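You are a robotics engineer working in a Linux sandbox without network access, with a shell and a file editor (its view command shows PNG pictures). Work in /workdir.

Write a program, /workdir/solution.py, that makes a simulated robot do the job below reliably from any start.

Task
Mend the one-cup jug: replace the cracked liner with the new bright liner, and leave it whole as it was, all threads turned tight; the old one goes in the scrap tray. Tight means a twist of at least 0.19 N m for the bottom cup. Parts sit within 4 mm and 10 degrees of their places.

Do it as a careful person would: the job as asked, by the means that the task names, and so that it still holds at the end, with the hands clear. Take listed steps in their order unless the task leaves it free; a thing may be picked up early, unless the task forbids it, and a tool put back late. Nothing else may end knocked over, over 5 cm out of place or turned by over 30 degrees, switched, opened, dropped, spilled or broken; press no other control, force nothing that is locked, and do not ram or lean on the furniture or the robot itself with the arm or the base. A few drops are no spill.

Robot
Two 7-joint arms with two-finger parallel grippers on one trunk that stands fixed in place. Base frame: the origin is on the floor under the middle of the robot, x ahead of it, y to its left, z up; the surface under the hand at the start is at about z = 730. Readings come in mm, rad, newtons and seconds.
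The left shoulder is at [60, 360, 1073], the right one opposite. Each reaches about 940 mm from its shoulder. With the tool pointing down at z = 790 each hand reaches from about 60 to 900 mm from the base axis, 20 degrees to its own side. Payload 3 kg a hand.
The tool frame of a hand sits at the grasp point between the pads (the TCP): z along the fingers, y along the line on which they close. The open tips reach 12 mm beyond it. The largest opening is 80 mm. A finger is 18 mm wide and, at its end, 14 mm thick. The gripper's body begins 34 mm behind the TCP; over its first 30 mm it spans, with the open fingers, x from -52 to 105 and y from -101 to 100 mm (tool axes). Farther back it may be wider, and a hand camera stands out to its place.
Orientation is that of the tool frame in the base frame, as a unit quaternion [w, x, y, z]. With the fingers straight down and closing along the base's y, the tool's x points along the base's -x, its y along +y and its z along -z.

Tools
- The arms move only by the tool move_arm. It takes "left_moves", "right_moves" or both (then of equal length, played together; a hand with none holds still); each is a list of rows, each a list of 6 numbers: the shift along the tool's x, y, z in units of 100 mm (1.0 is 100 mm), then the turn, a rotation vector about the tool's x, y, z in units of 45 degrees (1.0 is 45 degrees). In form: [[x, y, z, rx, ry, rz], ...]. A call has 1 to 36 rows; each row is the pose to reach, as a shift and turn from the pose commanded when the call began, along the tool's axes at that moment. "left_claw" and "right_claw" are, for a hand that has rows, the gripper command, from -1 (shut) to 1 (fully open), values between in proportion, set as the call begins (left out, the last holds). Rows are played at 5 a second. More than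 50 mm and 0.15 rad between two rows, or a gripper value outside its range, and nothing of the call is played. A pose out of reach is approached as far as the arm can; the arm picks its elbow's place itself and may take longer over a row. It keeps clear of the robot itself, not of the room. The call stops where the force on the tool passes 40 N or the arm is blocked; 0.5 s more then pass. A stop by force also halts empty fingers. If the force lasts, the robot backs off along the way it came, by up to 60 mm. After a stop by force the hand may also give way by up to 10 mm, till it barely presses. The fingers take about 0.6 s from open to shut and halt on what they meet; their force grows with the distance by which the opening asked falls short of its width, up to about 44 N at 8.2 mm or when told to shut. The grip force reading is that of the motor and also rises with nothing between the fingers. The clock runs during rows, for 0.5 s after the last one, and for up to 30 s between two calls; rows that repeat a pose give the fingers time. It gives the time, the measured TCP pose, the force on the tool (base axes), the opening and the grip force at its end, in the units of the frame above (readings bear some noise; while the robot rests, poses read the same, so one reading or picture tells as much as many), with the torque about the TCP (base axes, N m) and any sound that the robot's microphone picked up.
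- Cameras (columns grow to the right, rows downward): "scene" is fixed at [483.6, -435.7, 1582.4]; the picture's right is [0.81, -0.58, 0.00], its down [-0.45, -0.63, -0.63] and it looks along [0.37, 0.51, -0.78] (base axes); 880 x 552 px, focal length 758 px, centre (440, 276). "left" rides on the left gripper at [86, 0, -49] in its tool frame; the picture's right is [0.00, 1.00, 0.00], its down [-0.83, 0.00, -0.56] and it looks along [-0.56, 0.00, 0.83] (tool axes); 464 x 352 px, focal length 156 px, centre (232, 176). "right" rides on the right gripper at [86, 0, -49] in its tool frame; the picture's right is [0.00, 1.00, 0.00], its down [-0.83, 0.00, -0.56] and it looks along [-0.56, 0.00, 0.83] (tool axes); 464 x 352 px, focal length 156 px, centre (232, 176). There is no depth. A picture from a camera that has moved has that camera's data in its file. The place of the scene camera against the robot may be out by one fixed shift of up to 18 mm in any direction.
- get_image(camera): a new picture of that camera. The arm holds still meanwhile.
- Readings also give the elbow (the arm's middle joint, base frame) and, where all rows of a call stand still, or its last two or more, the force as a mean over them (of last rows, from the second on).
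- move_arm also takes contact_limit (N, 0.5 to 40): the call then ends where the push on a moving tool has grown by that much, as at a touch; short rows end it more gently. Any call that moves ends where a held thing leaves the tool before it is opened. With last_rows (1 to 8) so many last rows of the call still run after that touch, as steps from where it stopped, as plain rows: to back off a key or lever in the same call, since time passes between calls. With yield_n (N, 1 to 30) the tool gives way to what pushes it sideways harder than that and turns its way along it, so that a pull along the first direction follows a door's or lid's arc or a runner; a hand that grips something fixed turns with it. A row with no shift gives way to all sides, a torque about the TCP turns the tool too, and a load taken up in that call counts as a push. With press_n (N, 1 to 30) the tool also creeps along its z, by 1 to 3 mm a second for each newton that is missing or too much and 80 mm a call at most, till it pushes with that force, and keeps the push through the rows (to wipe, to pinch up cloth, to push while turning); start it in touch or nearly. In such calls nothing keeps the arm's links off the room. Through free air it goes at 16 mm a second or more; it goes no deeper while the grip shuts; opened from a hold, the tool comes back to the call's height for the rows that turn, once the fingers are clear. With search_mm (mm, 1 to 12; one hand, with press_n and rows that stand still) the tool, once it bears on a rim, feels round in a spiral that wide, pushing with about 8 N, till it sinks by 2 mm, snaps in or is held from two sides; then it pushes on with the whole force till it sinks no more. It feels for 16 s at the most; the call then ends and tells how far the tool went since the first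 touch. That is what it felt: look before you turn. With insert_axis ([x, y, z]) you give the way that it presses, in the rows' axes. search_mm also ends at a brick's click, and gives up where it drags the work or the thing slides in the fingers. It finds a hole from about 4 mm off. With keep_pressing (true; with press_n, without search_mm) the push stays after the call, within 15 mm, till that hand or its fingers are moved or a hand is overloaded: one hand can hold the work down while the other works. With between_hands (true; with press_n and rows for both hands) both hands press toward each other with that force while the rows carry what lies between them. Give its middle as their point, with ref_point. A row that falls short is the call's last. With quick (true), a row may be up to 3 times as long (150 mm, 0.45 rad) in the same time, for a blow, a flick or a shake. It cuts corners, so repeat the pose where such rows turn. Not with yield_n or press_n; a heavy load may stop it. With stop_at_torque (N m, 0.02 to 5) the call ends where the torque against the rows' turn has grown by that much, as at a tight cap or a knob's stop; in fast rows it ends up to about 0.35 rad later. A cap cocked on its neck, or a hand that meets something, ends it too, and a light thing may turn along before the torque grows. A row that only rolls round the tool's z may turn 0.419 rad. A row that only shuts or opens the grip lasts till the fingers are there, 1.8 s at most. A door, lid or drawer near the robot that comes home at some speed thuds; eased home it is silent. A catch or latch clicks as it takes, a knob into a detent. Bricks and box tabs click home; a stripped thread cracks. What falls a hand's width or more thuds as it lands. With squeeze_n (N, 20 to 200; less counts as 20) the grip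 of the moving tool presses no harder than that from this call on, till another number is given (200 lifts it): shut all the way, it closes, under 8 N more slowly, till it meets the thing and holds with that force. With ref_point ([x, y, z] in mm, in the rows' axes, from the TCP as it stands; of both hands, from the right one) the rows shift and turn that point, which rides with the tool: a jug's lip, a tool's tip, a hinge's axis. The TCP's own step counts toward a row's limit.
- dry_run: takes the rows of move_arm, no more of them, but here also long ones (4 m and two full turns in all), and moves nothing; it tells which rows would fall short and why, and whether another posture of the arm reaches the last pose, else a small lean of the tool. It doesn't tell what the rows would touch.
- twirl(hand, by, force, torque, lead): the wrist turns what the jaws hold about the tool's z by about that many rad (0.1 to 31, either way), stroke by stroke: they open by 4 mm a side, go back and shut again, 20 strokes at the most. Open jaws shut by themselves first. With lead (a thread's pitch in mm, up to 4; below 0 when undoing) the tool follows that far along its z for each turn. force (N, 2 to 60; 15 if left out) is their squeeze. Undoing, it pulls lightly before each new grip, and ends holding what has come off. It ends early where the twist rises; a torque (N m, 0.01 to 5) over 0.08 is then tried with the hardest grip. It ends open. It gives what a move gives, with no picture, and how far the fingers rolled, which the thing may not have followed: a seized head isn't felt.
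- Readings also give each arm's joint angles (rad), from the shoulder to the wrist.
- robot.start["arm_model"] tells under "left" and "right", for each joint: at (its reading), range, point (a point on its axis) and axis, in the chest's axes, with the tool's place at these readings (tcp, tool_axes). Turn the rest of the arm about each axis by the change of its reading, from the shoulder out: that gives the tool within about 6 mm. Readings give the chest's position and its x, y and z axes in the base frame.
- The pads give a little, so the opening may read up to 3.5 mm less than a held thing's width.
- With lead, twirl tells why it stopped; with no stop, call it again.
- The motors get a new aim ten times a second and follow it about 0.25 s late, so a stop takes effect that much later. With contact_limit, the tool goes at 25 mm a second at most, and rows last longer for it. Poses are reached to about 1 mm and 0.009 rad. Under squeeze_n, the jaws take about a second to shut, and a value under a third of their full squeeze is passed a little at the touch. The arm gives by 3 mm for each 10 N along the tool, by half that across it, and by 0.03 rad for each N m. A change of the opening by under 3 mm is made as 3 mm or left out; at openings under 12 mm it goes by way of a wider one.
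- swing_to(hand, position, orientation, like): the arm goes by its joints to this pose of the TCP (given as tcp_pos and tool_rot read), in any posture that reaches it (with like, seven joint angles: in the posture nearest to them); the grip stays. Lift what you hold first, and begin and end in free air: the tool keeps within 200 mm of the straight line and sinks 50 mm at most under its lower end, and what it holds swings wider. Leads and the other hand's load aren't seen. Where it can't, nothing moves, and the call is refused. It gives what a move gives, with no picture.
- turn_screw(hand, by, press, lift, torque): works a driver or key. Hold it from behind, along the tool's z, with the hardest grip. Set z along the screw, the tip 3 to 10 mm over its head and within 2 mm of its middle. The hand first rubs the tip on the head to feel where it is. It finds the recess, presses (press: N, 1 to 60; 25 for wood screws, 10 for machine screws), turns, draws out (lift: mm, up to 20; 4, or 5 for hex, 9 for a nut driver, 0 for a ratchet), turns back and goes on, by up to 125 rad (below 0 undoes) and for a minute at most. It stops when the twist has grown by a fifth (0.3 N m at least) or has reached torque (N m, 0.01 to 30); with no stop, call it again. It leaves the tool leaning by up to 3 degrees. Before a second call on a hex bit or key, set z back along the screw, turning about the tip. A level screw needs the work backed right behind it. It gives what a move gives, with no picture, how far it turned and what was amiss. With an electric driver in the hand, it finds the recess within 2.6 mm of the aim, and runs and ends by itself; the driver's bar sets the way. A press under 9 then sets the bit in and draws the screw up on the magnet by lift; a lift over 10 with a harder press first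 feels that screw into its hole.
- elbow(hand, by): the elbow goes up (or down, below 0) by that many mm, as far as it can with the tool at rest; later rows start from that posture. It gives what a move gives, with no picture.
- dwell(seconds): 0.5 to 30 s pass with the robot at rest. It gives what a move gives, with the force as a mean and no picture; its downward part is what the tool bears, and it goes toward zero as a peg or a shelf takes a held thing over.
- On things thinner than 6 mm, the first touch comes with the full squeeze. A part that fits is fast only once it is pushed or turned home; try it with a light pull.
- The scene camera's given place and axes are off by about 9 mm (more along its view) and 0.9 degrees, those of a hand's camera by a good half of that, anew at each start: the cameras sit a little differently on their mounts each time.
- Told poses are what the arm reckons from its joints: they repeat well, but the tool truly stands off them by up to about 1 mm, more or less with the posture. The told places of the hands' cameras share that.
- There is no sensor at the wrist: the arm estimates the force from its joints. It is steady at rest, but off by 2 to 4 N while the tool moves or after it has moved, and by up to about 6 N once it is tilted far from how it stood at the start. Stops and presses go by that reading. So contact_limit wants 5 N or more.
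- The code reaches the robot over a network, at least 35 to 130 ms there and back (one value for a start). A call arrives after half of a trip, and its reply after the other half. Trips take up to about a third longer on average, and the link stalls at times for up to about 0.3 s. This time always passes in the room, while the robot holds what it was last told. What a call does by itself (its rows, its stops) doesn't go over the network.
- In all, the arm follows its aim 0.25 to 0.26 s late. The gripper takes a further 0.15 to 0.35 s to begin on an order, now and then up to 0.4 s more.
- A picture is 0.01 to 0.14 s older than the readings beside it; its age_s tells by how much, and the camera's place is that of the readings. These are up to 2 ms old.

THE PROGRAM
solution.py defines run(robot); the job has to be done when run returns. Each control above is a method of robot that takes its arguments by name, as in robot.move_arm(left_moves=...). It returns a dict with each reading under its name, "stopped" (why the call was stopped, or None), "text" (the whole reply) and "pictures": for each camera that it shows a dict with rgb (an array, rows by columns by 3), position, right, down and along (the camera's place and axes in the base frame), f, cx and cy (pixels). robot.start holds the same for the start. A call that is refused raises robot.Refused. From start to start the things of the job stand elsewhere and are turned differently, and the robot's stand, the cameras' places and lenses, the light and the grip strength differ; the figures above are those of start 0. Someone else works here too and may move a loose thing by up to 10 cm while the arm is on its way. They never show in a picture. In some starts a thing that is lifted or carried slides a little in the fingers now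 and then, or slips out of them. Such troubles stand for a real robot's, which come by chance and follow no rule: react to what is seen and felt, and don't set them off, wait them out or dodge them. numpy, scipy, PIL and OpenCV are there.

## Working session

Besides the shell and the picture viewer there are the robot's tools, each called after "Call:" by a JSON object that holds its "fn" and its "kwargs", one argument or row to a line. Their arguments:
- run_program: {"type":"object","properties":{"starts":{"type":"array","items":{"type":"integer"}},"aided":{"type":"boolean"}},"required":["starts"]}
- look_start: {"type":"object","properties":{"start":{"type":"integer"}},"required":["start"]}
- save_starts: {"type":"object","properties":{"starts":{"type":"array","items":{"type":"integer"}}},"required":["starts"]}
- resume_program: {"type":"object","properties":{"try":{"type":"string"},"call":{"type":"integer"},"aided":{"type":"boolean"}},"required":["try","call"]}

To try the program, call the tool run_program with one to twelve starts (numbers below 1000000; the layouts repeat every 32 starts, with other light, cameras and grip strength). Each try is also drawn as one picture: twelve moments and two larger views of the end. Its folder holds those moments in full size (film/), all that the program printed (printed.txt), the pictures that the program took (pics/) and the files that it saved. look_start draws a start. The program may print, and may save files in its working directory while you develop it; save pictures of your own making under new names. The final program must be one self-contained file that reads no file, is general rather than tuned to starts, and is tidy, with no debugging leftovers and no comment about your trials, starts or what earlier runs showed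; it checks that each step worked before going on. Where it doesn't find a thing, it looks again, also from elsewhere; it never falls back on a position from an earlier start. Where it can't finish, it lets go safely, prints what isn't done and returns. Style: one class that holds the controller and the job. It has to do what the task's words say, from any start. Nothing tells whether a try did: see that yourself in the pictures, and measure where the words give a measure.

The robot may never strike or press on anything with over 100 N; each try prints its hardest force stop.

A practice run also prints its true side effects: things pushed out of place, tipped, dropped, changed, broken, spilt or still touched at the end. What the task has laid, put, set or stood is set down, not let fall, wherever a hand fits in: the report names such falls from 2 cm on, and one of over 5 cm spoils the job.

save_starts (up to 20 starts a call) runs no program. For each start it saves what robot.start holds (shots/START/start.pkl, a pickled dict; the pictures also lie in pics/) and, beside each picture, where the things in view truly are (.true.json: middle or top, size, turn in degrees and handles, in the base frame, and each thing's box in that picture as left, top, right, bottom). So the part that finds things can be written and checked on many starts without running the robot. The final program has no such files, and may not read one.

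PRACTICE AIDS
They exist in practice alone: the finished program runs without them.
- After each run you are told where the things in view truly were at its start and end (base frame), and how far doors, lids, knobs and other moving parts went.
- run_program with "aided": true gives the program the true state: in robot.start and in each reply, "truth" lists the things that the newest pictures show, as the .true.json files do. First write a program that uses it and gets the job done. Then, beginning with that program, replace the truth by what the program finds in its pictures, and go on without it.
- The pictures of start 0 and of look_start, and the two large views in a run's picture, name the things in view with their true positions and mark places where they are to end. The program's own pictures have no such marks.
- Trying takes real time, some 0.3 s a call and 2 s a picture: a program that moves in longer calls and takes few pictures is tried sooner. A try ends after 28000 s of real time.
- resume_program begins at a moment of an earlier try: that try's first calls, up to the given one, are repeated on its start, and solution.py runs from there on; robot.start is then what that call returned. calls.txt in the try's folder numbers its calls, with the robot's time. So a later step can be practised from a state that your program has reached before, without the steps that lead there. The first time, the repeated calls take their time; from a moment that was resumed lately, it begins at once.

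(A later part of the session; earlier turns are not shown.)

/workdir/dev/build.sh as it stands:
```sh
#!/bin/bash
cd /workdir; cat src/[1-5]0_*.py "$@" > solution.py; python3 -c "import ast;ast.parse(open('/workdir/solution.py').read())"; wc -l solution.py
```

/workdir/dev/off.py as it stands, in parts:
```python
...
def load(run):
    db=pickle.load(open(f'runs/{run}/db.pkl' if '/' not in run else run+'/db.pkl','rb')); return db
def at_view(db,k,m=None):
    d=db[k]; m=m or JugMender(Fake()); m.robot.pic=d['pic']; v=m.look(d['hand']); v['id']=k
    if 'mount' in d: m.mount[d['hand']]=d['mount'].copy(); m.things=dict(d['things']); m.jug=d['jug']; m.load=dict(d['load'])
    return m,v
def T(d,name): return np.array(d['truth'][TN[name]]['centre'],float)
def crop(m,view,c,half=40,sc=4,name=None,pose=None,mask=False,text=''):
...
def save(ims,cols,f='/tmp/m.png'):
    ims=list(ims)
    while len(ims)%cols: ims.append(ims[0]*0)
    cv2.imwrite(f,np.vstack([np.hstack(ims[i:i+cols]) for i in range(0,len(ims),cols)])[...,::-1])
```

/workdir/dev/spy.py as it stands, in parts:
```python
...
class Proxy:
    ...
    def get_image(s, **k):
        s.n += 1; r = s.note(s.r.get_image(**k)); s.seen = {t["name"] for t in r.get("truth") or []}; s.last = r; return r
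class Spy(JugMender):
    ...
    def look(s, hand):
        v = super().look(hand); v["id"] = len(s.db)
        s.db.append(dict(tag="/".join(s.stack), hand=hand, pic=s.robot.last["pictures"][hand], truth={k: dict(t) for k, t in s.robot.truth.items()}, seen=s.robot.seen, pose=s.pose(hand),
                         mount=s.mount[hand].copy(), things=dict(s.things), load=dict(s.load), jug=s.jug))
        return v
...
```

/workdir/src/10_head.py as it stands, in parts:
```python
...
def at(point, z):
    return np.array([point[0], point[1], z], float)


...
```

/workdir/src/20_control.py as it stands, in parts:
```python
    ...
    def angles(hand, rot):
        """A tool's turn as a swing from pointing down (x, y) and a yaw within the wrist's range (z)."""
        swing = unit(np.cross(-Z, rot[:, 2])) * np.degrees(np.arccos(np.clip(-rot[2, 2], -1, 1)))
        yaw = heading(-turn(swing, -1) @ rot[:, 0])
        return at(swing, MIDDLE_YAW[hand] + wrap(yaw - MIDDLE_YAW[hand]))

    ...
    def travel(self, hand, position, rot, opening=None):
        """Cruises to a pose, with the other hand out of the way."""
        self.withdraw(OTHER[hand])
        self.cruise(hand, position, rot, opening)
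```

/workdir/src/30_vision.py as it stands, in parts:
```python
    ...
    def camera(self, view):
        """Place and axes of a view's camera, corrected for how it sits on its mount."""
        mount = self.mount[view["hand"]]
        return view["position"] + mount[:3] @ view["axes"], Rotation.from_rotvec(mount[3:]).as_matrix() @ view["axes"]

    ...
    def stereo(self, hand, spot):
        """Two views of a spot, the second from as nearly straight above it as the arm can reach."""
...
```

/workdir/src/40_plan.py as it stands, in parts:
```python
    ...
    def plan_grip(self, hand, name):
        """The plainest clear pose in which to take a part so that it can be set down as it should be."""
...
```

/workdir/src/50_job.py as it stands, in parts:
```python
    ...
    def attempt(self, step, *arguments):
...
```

View /tmp/m.png

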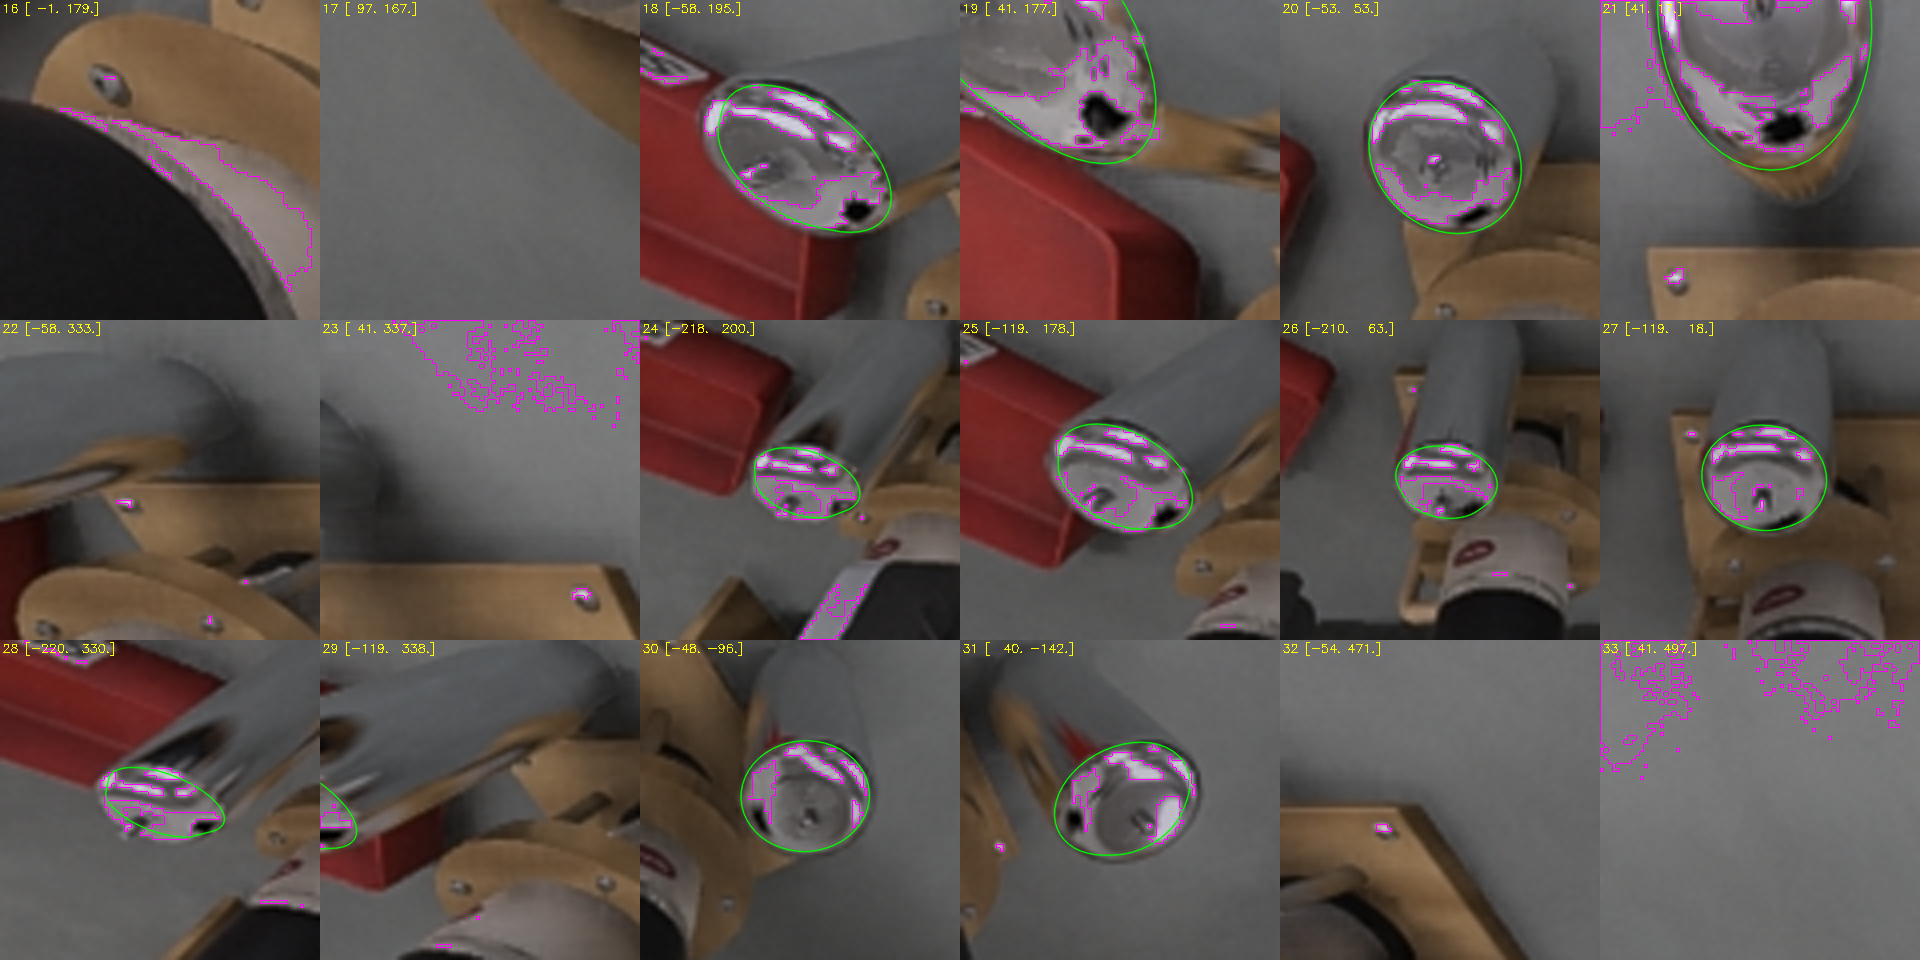

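```bash
cd /workdir; cat > dev/c1.py <<'E'
def mend(s):
    s.attempt(s.find_jug); s.attempt(s.find_tray)
    s.stack.append("search"); s.stereo("left", s.jug + [-120, 120, 0]); s.stack.pop()
    if "bright liner" not in s.robot.truth: s.robot.get_image(camera="scene")
    c = np.array(s.robot.truth["bright liner"]["centre"], float); s.things["new liner"] = c, UPRIGHT
    s.stack.append("nadir"); s.stereo("left", c + np.r_[np.random.uniform(-6, 6, 2), 0]); s.stack.pop()
    c = np.array(s.robot.truth["bright liner"]["centre"], float); s.things["new liner"] = c, UPRIGHT
    p = s.plan_grip("left", "new liner")
    if p: s.stack.append("near"); s.travel("left", at(p[0], 898), p[1], 67); s.look("left"); s.stack.pop()
    print(p and s.angles("left", p[1]), s.setbacks)
Spy.mend = mend
E
dev/build.sh dev/spy.py dev/c1.py
```

```text
1015 solution.py
```

Call:
{"fn": "run_program", "kwargs": {
  "starts": [0,3,5,7,9,12,13,14,16,19,22,24],
  "aided": true
}}

```text
start 0: the program ran to its end; ended at 68 s after 52 calls; force stops 0; side effects: none; picture: runs/030_start0/film.png
truly, at the start (base frame, mm): one-cup jug middle [758.0, 59.0, 802.0], turned -90.0 degrees; bright liner middle [651.0, 187.0, 799.0], turned -21.0 degrees; bottom cup middle [758.0, 80.0, 885.0], turned -90.0 degrees; scrap top [793.0, -166.0, 734.0], turned -73.0 degrees
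truly, at the end (base frame, mm): one-cup jug middle [758.0, 59.0, 802.0], turned -90.0 degrees; bright liner middle [651.0, 187.0, 799.0], turned -21.0 degrees; bottom cup middle [758.0, 80.0, 885.0], turned -90.0 degrees; scrap top [793.0, -166.0, 734.0], turned -73.0 degrees; pump bellows middle [708.0, 525.0, 744.0], turned -90.0 degrees; leaflet middle [1013.0, 44.0, 973.0], turned -89.0 degrees; pump spring middle [783.0, 520.0, 743.0], turned -90.0 degrees; press cap middle [863.0, 500.0, 737.0], turned -90.0 degrees; scrap tray middle [793.0, -166.0, 747.0], turned -73.0 degrees
[ 0. -0.  0.] 0

start 3: the program ran to its end; ended at 66 s after 52 calls; force stops 0; side effects: none; picture: runs/030_start3/film.png
truly, at the start (base frame, mm): one-cup jug middle [758.0, 60.0, 802.0], turned -90.0 degrees; bright liner middle [582.0, 145.0, 799.0], turned 23.0 degrees; bottom cup middle [758.0, 80.0, 885.0], turned -90.0 degrees; scrap top [826.0, -202.0, 734.0], turned -71.0 degrees; scrap tray middle [826.0, -202.0, 747.0], turned -71.0 degrees; pump bellows middle [708.0, 525.0, 744.0], turned -90.0 degrees
truly, at the end (base frame, mm): one-cup jug middle [758.0, 60.0, 802.0], turned -90.0 degrees; bright liner middle [582.0, 145.0, 799.0], turned 23.0 degrees; bottom cup middle [758.0, 80.0, 885.0], turned -90.0 degrees; scrap top [826.0, -202.0, 734.0], turned -71.0 degrees; pump bellows middle [708.0, 525.0, 744.0], turned -90.0 degrees; leaflet middle [1019.0, 17.0, 973.0], turned -92.0 degrees
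[ 0. -0.  0.] 0

start 5: the program ran to its end; ended at 61 s after 47 calls; force stops 0; side effects: none; picture: runs/030_start5/film.png
truly, at the start (base frame, mm): one-cup jug middle [708.0, 10.0, 802.0], turned -90.0 degrees; bright liner middle [728.0, 177.0, 799.0], turned -113.0 degrees; bottom cup middle [708.0, 30.0, 885.0], turned -90.0 degrees; scrap top [793.0, -203.0, 734.0], turned -84.0 degrees; scrap tray middle [793.0, -203.0, 747.0], turned -84.0 degrees
truly, at the end (base frame, mm): one-cup jug middle [708.0, 10.0, 802.0], turned -90.0 degrees; bright liner middle [728.0, 177.0, 799.0], turned -113.0 degrees; bottom cup middle [708.0, 30.0, 885.0], turned -90.0 degrees; scrap top [793.0, -203.0, 734.0], turned -84.0 degrees; leaflet middle [972.0, -15.0, 973.0], turned -89.0 degrees; press cap middle [813.0, 450.0, 737.0], turned -90.0 degrees; pump spring middle [733.0, 470.0, 743.0], turned -90.0 degrees; pump bellows middle [658.0, 475.0, 744.0], turned -90.0 degrees; pump collar middle [823.0, 540.0, 741.0], turned -90.0 degrees; scrap tray middle [793.0, -203.0, 747.0], turned -84.0 degrees; taped badge box middle [1073.0, 380.0, 765.0], turned -96.0 degrees
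[ 0. -0.  0.] 0

start 7: the program ran to its end; ended at 61 s after 51 calls; force stops 0; side effects: none; picture: runs/030_start7/film.png
truly, at the start (base frame, mm): one-cup jug middle [758.0, 10.0, 802.0], turned -90.0 degrees; bright liner middle [788.0, 198.0, 799.0], turned -34.0 degrees; bottom cup middle [758.0, 30.0, 885.0], turned -90.0 degrees; scrap top [804.0, -252.0, 734.0], turned -120.0 degrees; pump bellows middle [708.0, 475.0, 744.0], turned -90.0 degrees; pump spring middle [783.0, 470.0, 743.0], turned -90.0 degrees; leaflet middle [1009.0, -8.0, 973.0], turned -90.0 degrees
truly, at the end (base frame, mm): one-cup jug middle [758.0, 10.0, 802.0], turned -90.0 degrees; bright liner middle [788.0, 198.0, 799.0], turned -34.0 degrees; bottom cup middle [758.0, 30.0, 885.0], turned -90.0 degrees; scrap top [804.0, -252.0, 734.0], turned -120.0 degrees; leaflet middle [1009.0, -8.0, 973.0], turned -90.0 degrees; press cap middle [863.0, 450.0, 737.0], turned -90.0 degrees; pump spring middle [783.0, 470.0, 743.0], turned -90.0 degrees; pump bellows middle [708.0, 475.0, 744.0], turned -90.0 degrees; pump collar middle [873.0, 540.0, 741.0], turned -90.0 degrees; taped badge box middle [1123.0, 380.0, 765.0], turned -96.0 degrees
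[ 0. -0.  0.] 0

start 9: the program ran to its end; ended at 76 s after 63 calls; force stops 0; side effects: none; picture: runs/030_start9/film.png
truly, at the start (base frame, mm): one-cup jug middle [758.0, 60.0, 802.0], turned -90.0 degrees; bright liner middle [829.0, 299.0, 799.0], turned -83.0 degrees; bottom cup middle [758.0, 80.0, 885.0], turned -90.0 degrees; scrap top [647.0, -170.0, 734.0], turned -121.0 degrees; scrap tray middle [647.0, -170.0, 747.0], turned -121.0 degrees
truly, at the end (base frame, mm): one-cup jug middle [758.0, 60.0, 802.0], turned -90.0 degrees; bright liner middle [829.0, 299.0, 799.0], turned -83.0 degrees; bottom cup middle [758.0, 80.0, 885.0], turned -90.0 degrees; scrap top [647.0, -170.0, 734.0], turned -121.0 degrees; press cap middle [863.0, 500.0, 737.0], turned -90.0 degrees; pump spring middle [783.0, 520.0, 743.0], turned -90.0 degrees; pump bellows middle [708.0, 525.0, 744.0], turned -90.0 degrees; leaflet middle [1017.0, 30.0, 973.0], turned -90.0 degrees; pump collar middle [873.0, 590.0, 741.0], turned -90.0 degrees; taped badge box middle [1123.0, 430.0, 765.0], turned -96.0 degrees; scrap tray middle [647.0, -170.0, 747.0], turned -121.0 degrees; push plate middle [873.0, 685.0, 744.0], turned -90.0 degrees; taped washer box middle [1133.0, 580.0, 765.0], turned -88.0 degrees
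[ 0. -0.  0.] 0

start 12: the program ran to its end; ended at 76 s after 64 calls; force stops 0; side effects: none; picture: runs/030_start12/film.png
truly, at the start (base frame, mm): one-cup jug middle [758.0, 60.0, 802.0], turned -90.0 degrees; bright liner middle [861.0, -8.0, 799.0], turned 165.0 degrees; bottom cup middle [758.0, 80.0, 885.0], turned -90.0 degrees; scrap top [620.0, -156.0, 734.0], turned -72.0 degrees; scrap tray middle [620.0, -156.0, 747.0], turned -72.0 degrees; pump bellows middle [708.0, 525.0, 744.0], turned -90.0 degrees; pump spring middle [783.0, 520.0, 743.0], turned -90.0 degrees
truly, at the end (base frame, mm): one-cup jug middle [758.0, 60.0, 802.0], turned -90.0 degrees; bright liner middle [861.0, -8.0, 799.0], turned 165.0 degrees; bottom cup middle [758.0, 80.0, 885.0], turned -90.0 degrees; scrap top [620.0, -156.0, 734.0], turned -72.0 degrees; leaflet middle [1017.0, 30.0, 973.0], turned -90.0 degrees; scrap tray middle [620.0, -156.0, 747.0], turned -72.0 degrees
[  -0.  -32. -180.] 0

start 13: the program ran to its end; ended at 89 s after 69 calls; force stops 0; side effects: none; picture: runs/030_start13/film.png
truly, at the start (base frame, mm): one-cup jug middle [808.0, 110.0, 802.0], turned -90.0 degrees; bright liner middle [769.0, 236.0, 799.0], turned 156.0 degrees; bottom cup middle [808.0, 130.0, 885.0], turned -90.0 degrees; scrap top [742.0, -104.0, 734.0], turned -59.0 degrees; scrap tray middle [742.0, -104.0, 747.0], turned -59.0 degrees
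truly, at the end (base frame, mm): one-cup jug middle [808.0, 110.0, 802.0], turned -90.0 degrees; bright liner middle [769.0, 236.0, 799.0], turned 156.0 degrees; bottom cup middle [808.0, 130.0, 885.0], turned -90.0 degrees; scrap top [742.0, -104.0, 734.0], turned -59.0 degrees; leaflet middle [1062.0, 85.0, 973.0], turned -89.0 degrees; pump bellows middle [758.0, 575.0, 744.0], turned -90.0 degrees; scrap tray middle [742.0, -104.0, 747.0], turned -59.0 degrees; press cap middle [913.0, 550.0, 737.0], turned -90.0 degrees
[ -0.  -0. -30.] 0

start 14: the program ran to its end; ended at 134 s after 107 calls; force stops 0; side effects: none; picture: runs/030_start14/film.png
truly, at the start (base frame, mm): one-cup jug middle [758.0, 59.0, 802.0], turned -90.0 degrees; bright liner middle [841.0, 102.0, 799.0], turned -19.0 degrees; bottom cup middle [758.0, 80.0, 885.0], turned -90.0 degrees; scrap top [720.0, -194.0, 734.0], turned -74.0 degrees; scrap tray middle [720.0, -194.0, 747.0], turned -74.0 degrees
truly, at the end (base frame, mm): one-cup jug middle [758.0, 59.0, 802.0], turned -90.0 degrees; bright liner middle [841.0, 102.0, 799.0], turned -19.0 degrees; bottom cup middle [758.0, 80.0, 885.0], turned -90.0 degrees; scrap top [720.0, -194.0, 734.0], turned -74.0 degrees; leaflet middle [1022.0, 38.0, 973.0], turned -89.0 degrees; scrap tray middle [720.0, -194.0, 747.0], turned -74.0 degrees
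None 0

start 16: the program ran to its end; ended at 94 s after 70 calls; force stops 0; side effects: none; picture: runs/030_start16/film.png
truly, at the start (base frame, mm): one-cup jug middle [808.0, 110.0, 802.0], turned -90.0 degrees; bright liner middle [906.0, 242.0, 799.0], turned 45.0 degrees; bottom cup middle [808.0, 130.0, 885.0], turned -90.0 degrees; scrap top [773.0, -67.0, 734.0], turned -87.0 degrees; scrap tray middle [773.0, -67.0, 747.0], turned -87.0 degrees
truly, at the end (base frame, mm): one-cup jug middle [808.0, 110.0, 802.0], turned -90.0 degrees; bright liner middle [906.0, 242.0, 799.0], turned 45.0 degrees; bottom cup middle [808.0, 130.0, 885.0], turned -90.0 degrees; scrap top [773.0, -67.0, 734.0], turned -87.0 degrees; leaflet middle [1062.0, 71.0, 973.0], turned -90.0 degrees; press cap middle [913.0, 550.0, 737.0], turned -90.0 degrees; scrap tray middle [773.0, -67.0, 747.0], turned -87.0 degrees; taped badge box middle [1173.0, 480.0, 765.0], turned -96.0 degrees
[  0. -20.   0.] 0

start 19: the program ran to its end; ended at 64 s after 47 calls; force stops 0; side effects: none; picture: runs/030_start19/film.png
truly, at the start (base frame, mm): one-cup jug middle [708.0, 9.0, 802.0], turned -90.0 degrees; bright liner middle [791.0, 33.0, 799.0], turned -41.0 degrees; bottom cup middle [708.0, 30.0, 885.0], turned -90.0 degrees; scrap top [585.0, -233.0, 734.0], turned -95.0 degrees; scrap tray middle [585.0, -233.0, 747.0], turned -95.0 degrees
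truly, at the end (base frame, mm): one-cup jug middle [708.0, 9.0, 802.0], turned -90.0 degrees; bright liner middle [791.0, 33.0, 799.0], turned -41.0 degrees; bottom cup middle [708.0, 30.0, 885.0], turned -90.0 degrees; scrap top [585.0, -233.0, 734.0], turned -95.0 degrees; leaflet middle [965.0, -15.0, 973.0], turned -88.0 degrees; scrap tray middle [585.0, -233.0, 747.0], turned -95.0 degrees
None 0

start 22: the program ran to its end; ended at 56 s after 44 calls; force stops 0; side effects: none; picture: runs/030_start22/film.png
truly, at the start (base frame, mm): one-cup jug middle [708.0, 109.0, 802.0], turned -90.0 degrees; bright liner middle [743.0, 411.0, 799.0], turned 122.0 degrees; bottom cup middle [708.0, 130.0, 885.0], turned -90.0 degrees; scrap top [691.0, -89.0, 734.0], turned -122.0 degrees; scrap tray middle [691.0, -89.0, 747.0], turned -122.0 degrees; leaflet middle [972.0, 80.0, 973.0], turned -89.0 degrees
truly, at the end (base frame, mm): one-cup jug middle [708.0, 109.0, 802.0], turned -90.0 degrees; bright liner middle [743.0, 411.0, 799.0], turned 122.0 degrees; bottom cup middle [708.0, 130.0, 885.0], turned -90.0 degrees; scrap top [691.0, -89.0, 734.0], turned -122.0 degrees; pump spring middle [733.0, 570.0, 743.0], turned -90.0 degrees; press cap middle [813.0, 550.0, 737.0], turned -90.0 degrees; pump bellows middle [658.0, 575.0, 744.0], turned -90.0 degrees; pump collar middle [823.0, 640.0, 741.0], turned -90.0 degrees; taped badge box middle [1073.0, 480.0, 765.0], turned -96.0 degrees; push plate middle [823.0, 735.0, 744.0], turned -90.0 degrees; leaflet middle [972.0, 80.0, 973.0], turned -89.0 degrees; taped washer box middle [1083.0, 630.0, 765.0], turned -88.0 degrees
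[ 0. -0.  0.] 0

start 24: the program ran to its end; ended at 60 s after 47 calls; force stops 0; side effects: none; picture: runs/030_start24/film.png
truly, at the start (base frame, mm): one-cup jug middle [708.0, -41.0, 802.0], turned -90.0 degrees; bright liner middle [770.0, 168.0, 799.0], turned -170.0 degrees; bottom cup middle [708.0, -20.0, 885.0], turned -90.0 degrees; scrap top [611.0, -282.0, 734.0], turned -70.0 degrees; scrap tray middle [611.0, -282.0, 747.0], turned -70.0 degrees; leaflet middle [974.0, -63.0, 973.0], turned -91.0 degrees
truly, at the end (base frame, mm): one-cup jug middle [708.0, -41.0, 802.0], turned -90.0 degrees; bright liner middle [770.0, 168.0, 799.0], turned -170.0 degrees; bottom cup middle [708.0, -20.0, 885.0], turned -90.0 degrees; scrap top [611.0, -282.0, 734.0], turned -70.0 degrees; press cap middle [813.0, 400.0, 737.0], turned -90.0 degrees; pump spring middle [733.0, 420.0, 743.0], turned -90.0 degrees; leaflet middle [974.0, -63.0, 973.0], turned -91.0 degrees; pump bellows middle [658.0, 425.0, 744.0], turned -90.0 degrees; scrap tray middle [611.0, -282.0, 747.0], turned -70.0 degrees; pump collar middle [823.0, 490.0, 741.0], turned -90.0 degrees; taped badge box middle [1073.0, 330.0, 765.0], turned -96.0 degrees; push plate middle [823.0, 585.0, 744.0], turned -90.0 degrees
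[ 0. -0.  0.] 0
```

Call:
{"fn": "run_program", "kwargs": {
  "starts": [25,27,28,29,30,31,34,40],
  "aided": true
}}

```text
start 25: the program ran to its end; ended at 74 s after 55 calls; force stops 0; side effects: none; picture: runs/031_start25/film.png
truly, at the start (base frame, mm): one-cup jug middle [708.0, 10.0, 802.0], turned -90.0 degrees; bright liner middle [812.0, 47.0, 799.0], turned -57.0 degrees; bottom cup middle [708.0, 30.0, 885.0], turned -90.0 degrees; scrap top [562.0, -104.0, 734.0], turned -76.0 degrees; scrap tray middle [562.0, -104.0, 747.0], turned -76.0 degrees; leaflet middle [975.0, -24.0, 973.0], turned -89.0 degrees; pump bellows middle [658.0, 475.0, 744.0], turned -90.0 degrees; pump spring middle [733.0, 470.0, 743.0], turned -90.0 degrees
truly, at the end (base frame, mm): one-cup jug middle [708.0, 10.0, 802.0], turned -90.0 degrees; bright liner middle [812.0, 47.0, 799.0], turned -57.0 degrees; bottom cup middle [708.0, 30.0, 885.0], turned -90.0 degrees; scrap top [562.0, -104.0, 734.0], turned -76.0 degrees; leaflet middle [975.0, -24.0, 973.0], turned -89.0 degrees; scrap tray middle [562.0, -104.0, 747.0], turned -76.0 degrees; press cap middle [813.0, 450.0, 737.0], turned -90.0 degrees; taped badge box middle [1073.0, 380.0, 765.0], turned -96.0 degrees
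[ -4.   -6.9 -30. ] 0

start 27: the program ran to its end; ended at 57 s after 47 calls; force stops 0; side effects: none; picture: runs/031_start27/film.png
truly, at the start (base frame, mm): one-cup jug middle [708.0, 109.0, 802.0], turned -90.0 degrees; bright liner middle [657.0, 242.0, 799.0], turned -146.0 degrees; bottom cup middle [708.0, 130.0, 885.0], turned -90.0 degrees; scrap top [669.0, -75.0, 734.0], turned -129.0 degrees
truly, at the end (base frame, mm): one-cup jug middle [708.0, 109.0, 802.0], turned -90.0 degrees; bright liner middle [657.0, 242.0, 799.0], turned -146.0 degrees; bottom cup middle [708.0, 130.0, 885.0], turned -90.0 degrees; scrap top [669.0, -75.0, 734.0], turned -129.0 degrees; leaflet middle [970.0, 93.0, 973.0], turned -90.0 degrees; scrap tray middle [669.0, -75.0, 747.0], turned -129.0 degrees; pump bellows middle [658.0, 575.0, 744.0], turned -90.0 degrees; pump spring middle [733.0, 570.0, 743.0], turned -90.0 degrees; press cap middle [813.0, 550.0, 737.0], turned -90.0 degrees
[ -0.  -0. -15.] 0

start 28: the program ran to its end; ended at 73 s after 52 calls; force stops 0; side effects: none; picture: runs/031_start28/film.png
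truly, at the start (base frame, mm): one-cup jug middle [758.0, 60.0, 802.0], turned -90.0 degrees; bright liner middle [855.0, 246.0, 799.0], turned 99.0 degrees; bottom cup middle [758.0, 80.0, 885.0], turned -90.0 degrees; scrap top [816.0, -189.0, 734.0], turned -105.0 degrees; pump bellows middle [708.0, 525.0, 744.0], turned -90.0 degrees; pump spring middle [783.0, 520.0, 743.0], turned -90.0 degrees
truly, at the end (base frame, mm): one-cup jug middle [758.0, 60.0, 802.0], turned -90.0 degrees; bright liner middle [855.0, 246.0, 799.0], turned 99.0 degrees; bottom cup middle [758.0, 80.0, 885.0], turned -90.0 degrees; scrap top [816.0, -189.0, 734.0], turned -105.0 degrees; leaflet middle [1017.0, 30.0, 973.0], turned -90.0 degrees; press cap middle [863.0, 500.0, 737.0], turned -90.0 degrees; pump spring middle [783.0, 520.0, 743.0], turned -90.0 degrees; pump bellows middle [708.0, 525.0, 744.0], turned -90.0 degrees; taped badge box middle [1123.0, 430.0, 765.0], turned -96.0 degrees; pump collar middle [873.0, 590.0, 741.0], turned -90.0 degrees
[ 0. -8.  0.] 0

start 29: the program ran to its end; ended at 154 s after 120 calls; force stops 0; side effects: none; picture: runs/031_start29/film.png
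truly, at the start (base frame, mm): one-cup jug middle [758.0, 59.0, 802.0], turned -90.0 degrees; bright liner middle [842.0, 221.0, 799.0], turned 61.0 degrees; bottom cup middle [758.0, 80.0, 885.0], turned -90.0 degrees; scrap top [735.0, -148.0, 734.0], turned -94.0 degrees
truly, at the end (base frame, mm): one-cup jug middle [758.0, 59.0, 802.0], turned -90.0 degrees; bright liner middle [842.0, 221.0, 799.0], turned 61.0 degrees; bottom cup middle [758.0, 80.0, 885.0], turned -90.0 degrees; scrap top [735.0, -148.0, 734.0], turned -94.0 degrees; leaflet middle [1017.0, 30.0, 973.0], turned -90.0 degrees; press cap middle [863.0, 500.0, 737.0], turned -90.0 degrees; pump bellows middle [708.0, 525.0, 744.0], turned -90.0 degrees; taped badge box middle [1123.0, 430.0, 765.0], turned -96.0 degrees; pump collar middle [873.0, 590.0, 741.0], turned -90.0 degrees; scrap tray middle [735.0, -148.0, 747.0], turned -94.0 degrees
[ 0. -4.  0.] 0

start 30: the program ran to its end; ended at 62 s after 51 calls; force stops 0; side effects: none; picture: runs/031_start30/film.png
truly, at the start (base frame, mm): one-cup jug middle [708.0, 110.0, 802.0], turned -90.0 degrees; bright liner middle [766.0, 282.0, 799.0], turned 176.0 degrees; bottom cup middle [708.0, 130.0, 885.0], turned -90.0 degrees; scrap top [785.0, -137.0, 734.0], turned -64.0 degrees
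truly, at the end (base frame, mm): one-cup jug middle [708.0, 110.0, 802.0], turned -90.0 degrees; bright liner middle [766.0, 282.0, 799.0], turned 176.0 degrees; bottom cup middle [708.0, 130.0, 885.0], turned -90.0 degrees; scrap top [785.0, -137.0, 734.0], turned -64.0 degrees; leaflet middle [976.0, 97.0, 973.0], turned -90.0 degrees; press cap middle [813.0, 550.0, 737.0], turned -90.0 degrees; pump spring middle [733.0, 570.0, 743.0], turned -90.0 degrees; taped badge box middle [1073.0, 480.0, 765.0], turned -96.0 degrees; pump collar middle [823.0, 640.0, 741.0], turned -90.0 degrees; scrap tray middle [785.0, -137.0, 747.0], turned -64.0 degrees
[ 0. -0.  0.] 0

start 31: the program ran to its end; ended at 139 s after 108 calls; force stops 0; side effects: none; picture: runs/031_start31/film.png
truly, at the start (base frame, mm): one-cup jug middle [808.0, 110.0, 802.0], turned -90.0 degrees; bright liner middle [708.0, 73.0, 799.0], turned -150.0 degrees; bottom cup middle [808.0, 130.0, 885.0], turned -90.0 degrees; scrap top [814.0, -113.0, 734.0], turned -121.0 degrees; scrap tray middle [814.0, -113.0, 747.0], turned -121.0 degrees
truly, at the end (base frame, mm): one-cup jug middle [808.0, 110.0, 802.0], turned -90.0 degrees; bright liner middle [708.0, 73.0, 799.0], turned -150.0 degrees; bottom cup middle [808.0, 130.0, 885.0], turned -90.0 degrees; scrap top [814.0, -113.0, 734.0], turned -121.0 degrees; scrap tray middle [814.0, -113.0, 747.0], turned -121.0 degrees; leaflet middle [1065.0, 91.0, 973.0], turned -89.0 degrees
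[ 0. -0.  0.] 0

start 34: the program ran to its end; ended at 64 s after 51 calls; force stops 0; side effects: none; picture: runs/031_start34/film.png
truly, at the start (base frame, mm): one-cup jug middle [758.0, 59.0, 802.0], turned -90.0 degrees; bright liner middle [659.0, 64.0, 799.0], turned -125.0 degrees; bottom cup middle [758.0, 80.0, 885.0], turned -90.0 degrees; scrap top [683.0, -136.0, 734.0], turned -125.0 degrees; scrap tray middle [683.0, -136.0, 747.0], turned -125.0 degrees
truly, at the end (base frame, mm): one-cup jug middle [758.0, 59.0, 802.0], turned -90.0 degrees; bright liner middle [659.0, 64.0, 799.0], turned -125.0 degrees; bottom cup middle [758.0, 80.0, 885.0], turned -90.0 degrees; scrap top [683.0, -136.0, 734.0], turned -125.0 degrees; scrap tray middle [683.0, -136.0, 747.0], turned -125.0 degrees; leaflet middle [1017.0, 30.0, 973.0], turned -90.0 degrees
[ 0. -0.  0.] 0

start 40: the program ran to its end; ended at 57 s after 47 calls; force stops 0; side effects: none; picture: runs/031_start40/film.png
truly, at the start (base frame, mm): one-cup jug middle [708.0, 59.0, 802.0], turned -90.0 degrees; bright liner middle [722.0, 255.0, 799.0], turned -106.0 degrees; bottom cup middle [708.0, 80.0, 885.0], turned -90.0 degrees; scrap top [773.0, -150.0, 734.0], turned -76.0 degrees; pump bellows middle [658.0, 525.0, 744.0], turned -90.0 degrees; pump spring middle [733.0, 520.0, 743.0], turned -90.0 degrees
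truly, at the end (base frame, mm): one-cup jug middle [708.0, 59.0, 802.0], turned -90.0 degrees; bright liner middle [722.0, 255.0, 799.0], turned -106.0 degrees; bottom cup middle [708.0, 80.0, 885.0], turned -90.0 degrees; scrap top [773.0, -150.0, 734.0], turned -76.0 degrees; press cap middle [813.0, 500.0, 737.0], turned -90.0 degrees; pump spring middle [733.0, 520.0, 743.0], turned -90.0 degrees; pump bellows middle [658.0, 525.0, 744.0], turned -90.0 degrees; leaflet middle [967.0, 30.0, 973.0], turned -90.0 degrees; pump collar middle [823.0, 590.0, 741.0], turned -90.0 degrees; taped badge box middle [1073.0, 430.0, 765.0], turned -96.0 degrees; scrap tray middle [773.0, -150.0, 747.0], turned -76.0 degrees
[ 0. -0.  0.] 0
```

```bash
cd /workdir; for r in runs/03[01]_*; do echo $r $(grep -c identify $r/log.txt) $(grep -E "fit (cup|tray)" $r/log.txt | sed -E 's/.*fit (\w+) \[[^]]*\] (q [0-9.]+) (\[[^]]*\]).*(err \[[^]]*\]).*/\1 \2 \3 \4/'); grep -E "stop|!" $r/log.txt | cut -c1-160; done
```

```text
runs/030_start0 4 cup q 0.88 [757.8 79.9 884.5] err [-0.2 -0.1 -0.5] tray q 0.87 [ 793.2 -166.7 747.5] err [ 0.2 -0.7 0.5]
runs/030_start12 4 cup q 0.92 [757.6 80.5 884.5] err [-0.4 0.5 -0.5] tray q 0.88 [ 619.1 -155.5 747.5] err [-0.9 0.5 0.5]
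runs/030_start13 4 cup q 0.93 [808.1 131. 884.5] err [ 0.1 1. -0.5] tray q 0.89 [ 742.3 -104.4 747.5] err [ 0.3 -0.4 0.5]
runs/030_start14 13 cup q 0.88 [757.5 80.3 884.5] err [-0.5 0.3 -0.5] tray q 0.89 [ 719.5 -193.1 747.5] err [-0.5 0.9 0.5]
runs/030_start16 4 cup q 0.86 [808.1 132. 884.5] err [ 0.1 2. -0.5] tray q 0.87 [774.4 -65.9 747.5] err [1.4 1.1 0.5]
runs/030_start19 3 cup q 0.91 [706.8 29.4 884.5] err [-1.2 -0.6 -0.5] tray q 0.89 [ 585.9 -231.4 747.5] err [0.9 1.6 0.5]
runs/030_start22 2 cup q 0.92 [708.7 129.6 884.5] err [ 0.7 -0.4 -0.5] tray q 0.86 [692.3 -90.7 747.5] err [ 1.3 -1.7 0.5]
runs/030_start24 4 cup q 0.92 [708.2 -20. 884.5] err [ 0.2 -0. -0.5] tray q 0.89 [ 612.8 -282.5 747.5] err [ 1.8 -0.5 0.5]
runs/030_start3 4 cup q 0.90 [757.2 80. 884.5] err [-0.8 -0. -0.5] tray q 0.87 [ 825.9 -201.4 747.5] err [-0.1 0.6 0.5]
runs/030_start5 4 cup q 0.93 [707.4 30.2 884.5] err [-0.6 0.2 -0.5] tray q 0.88 [ 793.8 -202.7 747.5] err [0.8 0.3 0.5]
runs/030_start7 5 cup q 0.92 [757.7 30.4 884.5] err [-0.3 0.4 -0.5] tray q 0.87 [ 803.9 -250.9 747.5] err [-0.1 1.1 0.5]
runs/030_start9 4 cup q 0.93 [757.9 79.9 884.5] err [-0.1 -0.1 -0.5] tray q 0.88 [ 646.8 -170.5 747.5] err [-0.2 -0.5 0.5]
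runs/031_start25 4 cup q 0.91 [707.5 29.2 884.5] err [-0.5 -0.8 -0.5] tray q 0.88 [ 562.5 -105.1 747.5] err [ 0.5 -1.1 0.5]
runs/031_start27 2 cup q 0.86 [707.7 129.7 884.5] err [-0.3 -0.3 -0.5] tray q 0.86 [668.4 -75.3 747.5] err [-0.6 -0.3 0.5]
runs/031_start28 4 cup q 0.91 [758.7 80.9 884.5] err [ 0.7 0.9 -0.5] tray q 0.90 [ 817.6 -190.4 747.5] err [ 1.6 -1.4 0.5]
runs/031_start29 11 cup q 0.87 [758.4 79.9 884.5] err [ 0.4 -0.1 -0.5] tray q 0.91 [ 737.1 -148.8 747.5] err [ 2.1 -0.8 0.5]
runs/031_start30 3 cup q 0.88 [707.1 129.5 884.5] err [-0.9 -0.5 -0.5] tray q 0.88 [ 784.7 -136.6 747.5] err [-0.3 0.4 0.5]
runs/031_start31 7 cup q 0.82 [807.8 130.1 884.5] err [-0.2 0.1 -0.5] tray q 0.84 [ 813.7 -113.4 747.5] err [-0.3 -0.4 0.5]
runs/031_start34 4 cup q 0.87 [758. 79.4 884.5] err [-0. -0.6 -0.5] tray q 0.88 [ 682.2 -137.6 747.5] err [-0.8 -1.6 0.5]
runs/031_start40 3 cup q 0.93 [708. 79.5 884.5] err [-0. -0.5 -0.5] tray q 0.88 [ 774.7 -151.2 747.5] err [ 1.7 -1.2 0.5]
```

```bash
cd /workdir; cat > dev/t2.py <<'E'
exec(open('dev/off.py').read())
ims=[]
for r in sorted(glob.glob('runs/03[01]_*')):
    db=load(r); ks=[k for k,d in enumerate(db) if d['tag']=='nadir'][1:]+[k for k,d in enumerate(db) if d['tag']=='near']
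    for k in (ks*2)[:2]:
        m,v=at_view(db,k); c=T(db[k],'new liner'); ims.append(crop(m,v,c+54*Z,half=38,sc=3,text=f"{r[14:]} {(m.camera(v)[0]-c)[:2].round()}"))
save(ims,8)
E
python3 dev/t2.py; grep -E "identify cup" runs/030_start14/log.txt runs/031_start29/log.txt runs/031_start31/log.txt runs/030_start13/log.txt -h | cut -c1-150
```

```text
   5.7 #  5      identify cup [0, 1] [731.   83.  923.7] q 0.18 [740.4  80.7 919.2] axis [-0.1 -0.2  1. ] err [-17.6   0.7  34.2] truetilt 0
  16.2 # 17      identify cup [6, 7] [748.3  89.7 900. ] q 0.68 [753.7  84.8 889.5] axis [-0.  0.  1.] err [-4.3  4.8  4.5] truetilt 0
  16.2 # 17      identify cup [6, 7] [863.  593.8 746.7] q 0.52 [874.7 609.9 729.8] axis [-0.5 -0.7  0.5] err [ 116.7  529.9 -155.2] truetilt 0
  20.5 # 21      identify cup [8, 9] [751.4  74.9 912.6] q 0.08 [743.8  78.3 917. ] axis [ 0.2 -0.   1. ] err [-14.2  -1.7  32. ] truetilt 0
  24.8 # 25      identify cup [10, 11] [956.7 165.3 780.5] q 0.32 [1019.3  204.2  764.2] axis [0. 0. 1.] err [ 261.3  124.2 -120.8] truetilt 0
  42.7 # 41      identify cup [18, 19] [866.8 597.4 742.4] q 0.78 [875.5 604.8 730.2] axis [-0.5 -0.5  0.7] err [ 117.5  524.8 -154.8] truetilt 0
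  56.0 # 49      identify cup [22, 23] [323.  173.4 781.8] q 0.13 [336.4 172.2 764.2] axis [0. 0. 1.] err [-421.6   92.2 -120.8] truetilt 0
  59.5 # 53      identify cup [24, 25] [759.7  82.7 881.5] q 0.40 [756.2  83.4 888.1] axis [ 0. -0.  1.] err [-1.8  3.4  3.1] truetilt 0
  64.8 # 57      identify cup [26, 27] [330.1 -59.7 799. ] q 0.06 [340.8 -55.7 803.7] axis [-0.4 -0.   0.9] err [-417.2 -135.7  -81.3] truetilt 0
  77.6 # 67      identify cup [30, 31] [759.3  87.9 884.4] q 0.53 [757.9  85.6 888.8] axis [0.1 0.1 1. ] err [-0.1  5.6  3.8] truetilt 0
  85.2 # 73      identify cup [32, 33] [751.3  75.2 900.6] q 0.49 [752.4  78.7 889.6] axis [-0. -0.  1.] err [-5.6 -1.3  4.6] truetilt 0
  85.2 # 73      identify cup [32, 33] [861.9 587.6 747.2] q 0.38 [866.7 603.8 764.2] axis [0. 0. 1.] err [ 108.7  523.8 -120.8] truetilt 0
   5.4 #  5      identify cup [0, 1] [741.5  79.5 919.7] q 0.69 [755.7  77.8 891.1] axis [-0. -0.  1.] err [-2.3 -2.2  6.1] truetilt 0
   9.4 #  9      identify cup [2, 3] [757.8  75.4 917.8] q 0.10 [751.3  77.2 914.7] axis [0.1 0.  1. ] err [-6.7 -2.8 29.7] truetilt 0
  21.1 # 21      identify cup [8, 9] [753.2  81.  898.3] q 0.69 [758.   76.9 889.3] axis [-0.  0.  1.] err [-0.  -3.1  4.3] truetilt 0
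  21.1 # 21      identify cup [8, 9] [869.1 586.9 747.5] q 0.46 [871.1 588.7 746.2] axis [-0.5 -0.6  0.6] err [ 113.1  508.7 -138.8] truetilt 0
  25.4 # 25      identify cup [10, 11] [758.1  75.4 918.7] q 0.00 [748.7  80.7 922.4] axis [0.1 0.1 1. ] err [-9.3  0.7 37.4] truetilt 0
  25.4 # 25      identify cup [10, 11] [870.8 580.8 749. ] q 0.40 [876.5 599.9 764.2] axis [0. 0. 1.] err [ 118.5  519.9 -120.8] truetilt 0
  58.3 # 50      identify cup [22, 23] [868.3 586.7 748.6] q 0.74 [874.3 591.8 739.8] axis [-0.5 -0.5  0.7] err [ 116.3  511.8 -145.2] truetilt 0
  92.6 # 76      identify cup [34, 35] [765.3  86.1 878.3] q 0.55 [767.4  87.1 878.9] axis [0.1 0.1 1. ] err [ 9.4  7.1 -6.1] truetilt 0
 100.4 # 82      identify cup [36, 37] [760.4  74.4 898.3] q 0.57 [760.   77.6 889. ] axis [-0.  0.  1.] err [ 2.  -2.4  4. ] truetilt 0
 100.4 # 82      identify cup [36, 37] [870.2 579.  750.8] q 0.42 [876.6 600.8 764.2] axis [0. 0. 1.] err [ 118.6  520.8 -120.8] truetilt 0
  16.6 # 17      identify cup [6, 7] [916.1 644.1 751.4] q 0.35 [923.5 643.  732.8] axis [-0.3  0.2  0.9] err [ 115.5  513.  -152.2] truetilt 0
  25.3 # 25      identify cup [10, 11] [787.4  95.4 917.2] q 0.39 [799.7 116.8 896.5] axis [-0.1 -0.4  0.9] err [ -8.3 -13.2  11.5] truetilt 0
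  39.1 # 37      identify cup [16, 17] [797.6 152.8 887.3] q 0.38 [801.7 129.7 888.3] axis [ 0. -0.  1.] err [-6.3 -0.3  3.3] truetilt 0
  39.1 # 37      identify cup [16, 17] [915.4 644.  749.8] q 0.61 [930.8 658.  733.8] axis [-0.5 -0.5  0.7] err [ 122.8  528.  -151.2] truetilt 0
  74.6 # 63      identify cup [28, 29] [813.4 129.7 878.1] q 0.50 [815.2 131.5 883.5] axis [-0. -0.  1.] err [ 7.2  1.5 -1.5] truetilt 0
  84.0 # 69      identify cup [30, 31] [815.6 136.6 906.4] q 0.50 [814.5 134.4 891.9] axis [-0.  0.  1.] err [6.5 4.4 6.9] truetilt 0
  16.4 # 17      identify cup [6, 7] [930.8 641.5 730.2] q 0.23 [932.5 637.1 716.6] axis [-0.   0.4  0.9] err [ 124.5  507.1 -168.4] truetilt 0
  24.8 # 25      identify cup [10, 11] [804.7 124.1 879.5] q 0.75 [810.1 134.6 872.2] axis [-0.  -0.1  1. ] err [  2.1   4.6 -12.8] truetilt 0
  33.2 # 30      identify cup [12, 13] [810.9 130.1 882. ] q 0.68 [808.3 126.2 870.4] axis [0. 0. 1.] err [  0.3  -3.8 -14.6] truetilt 0
```

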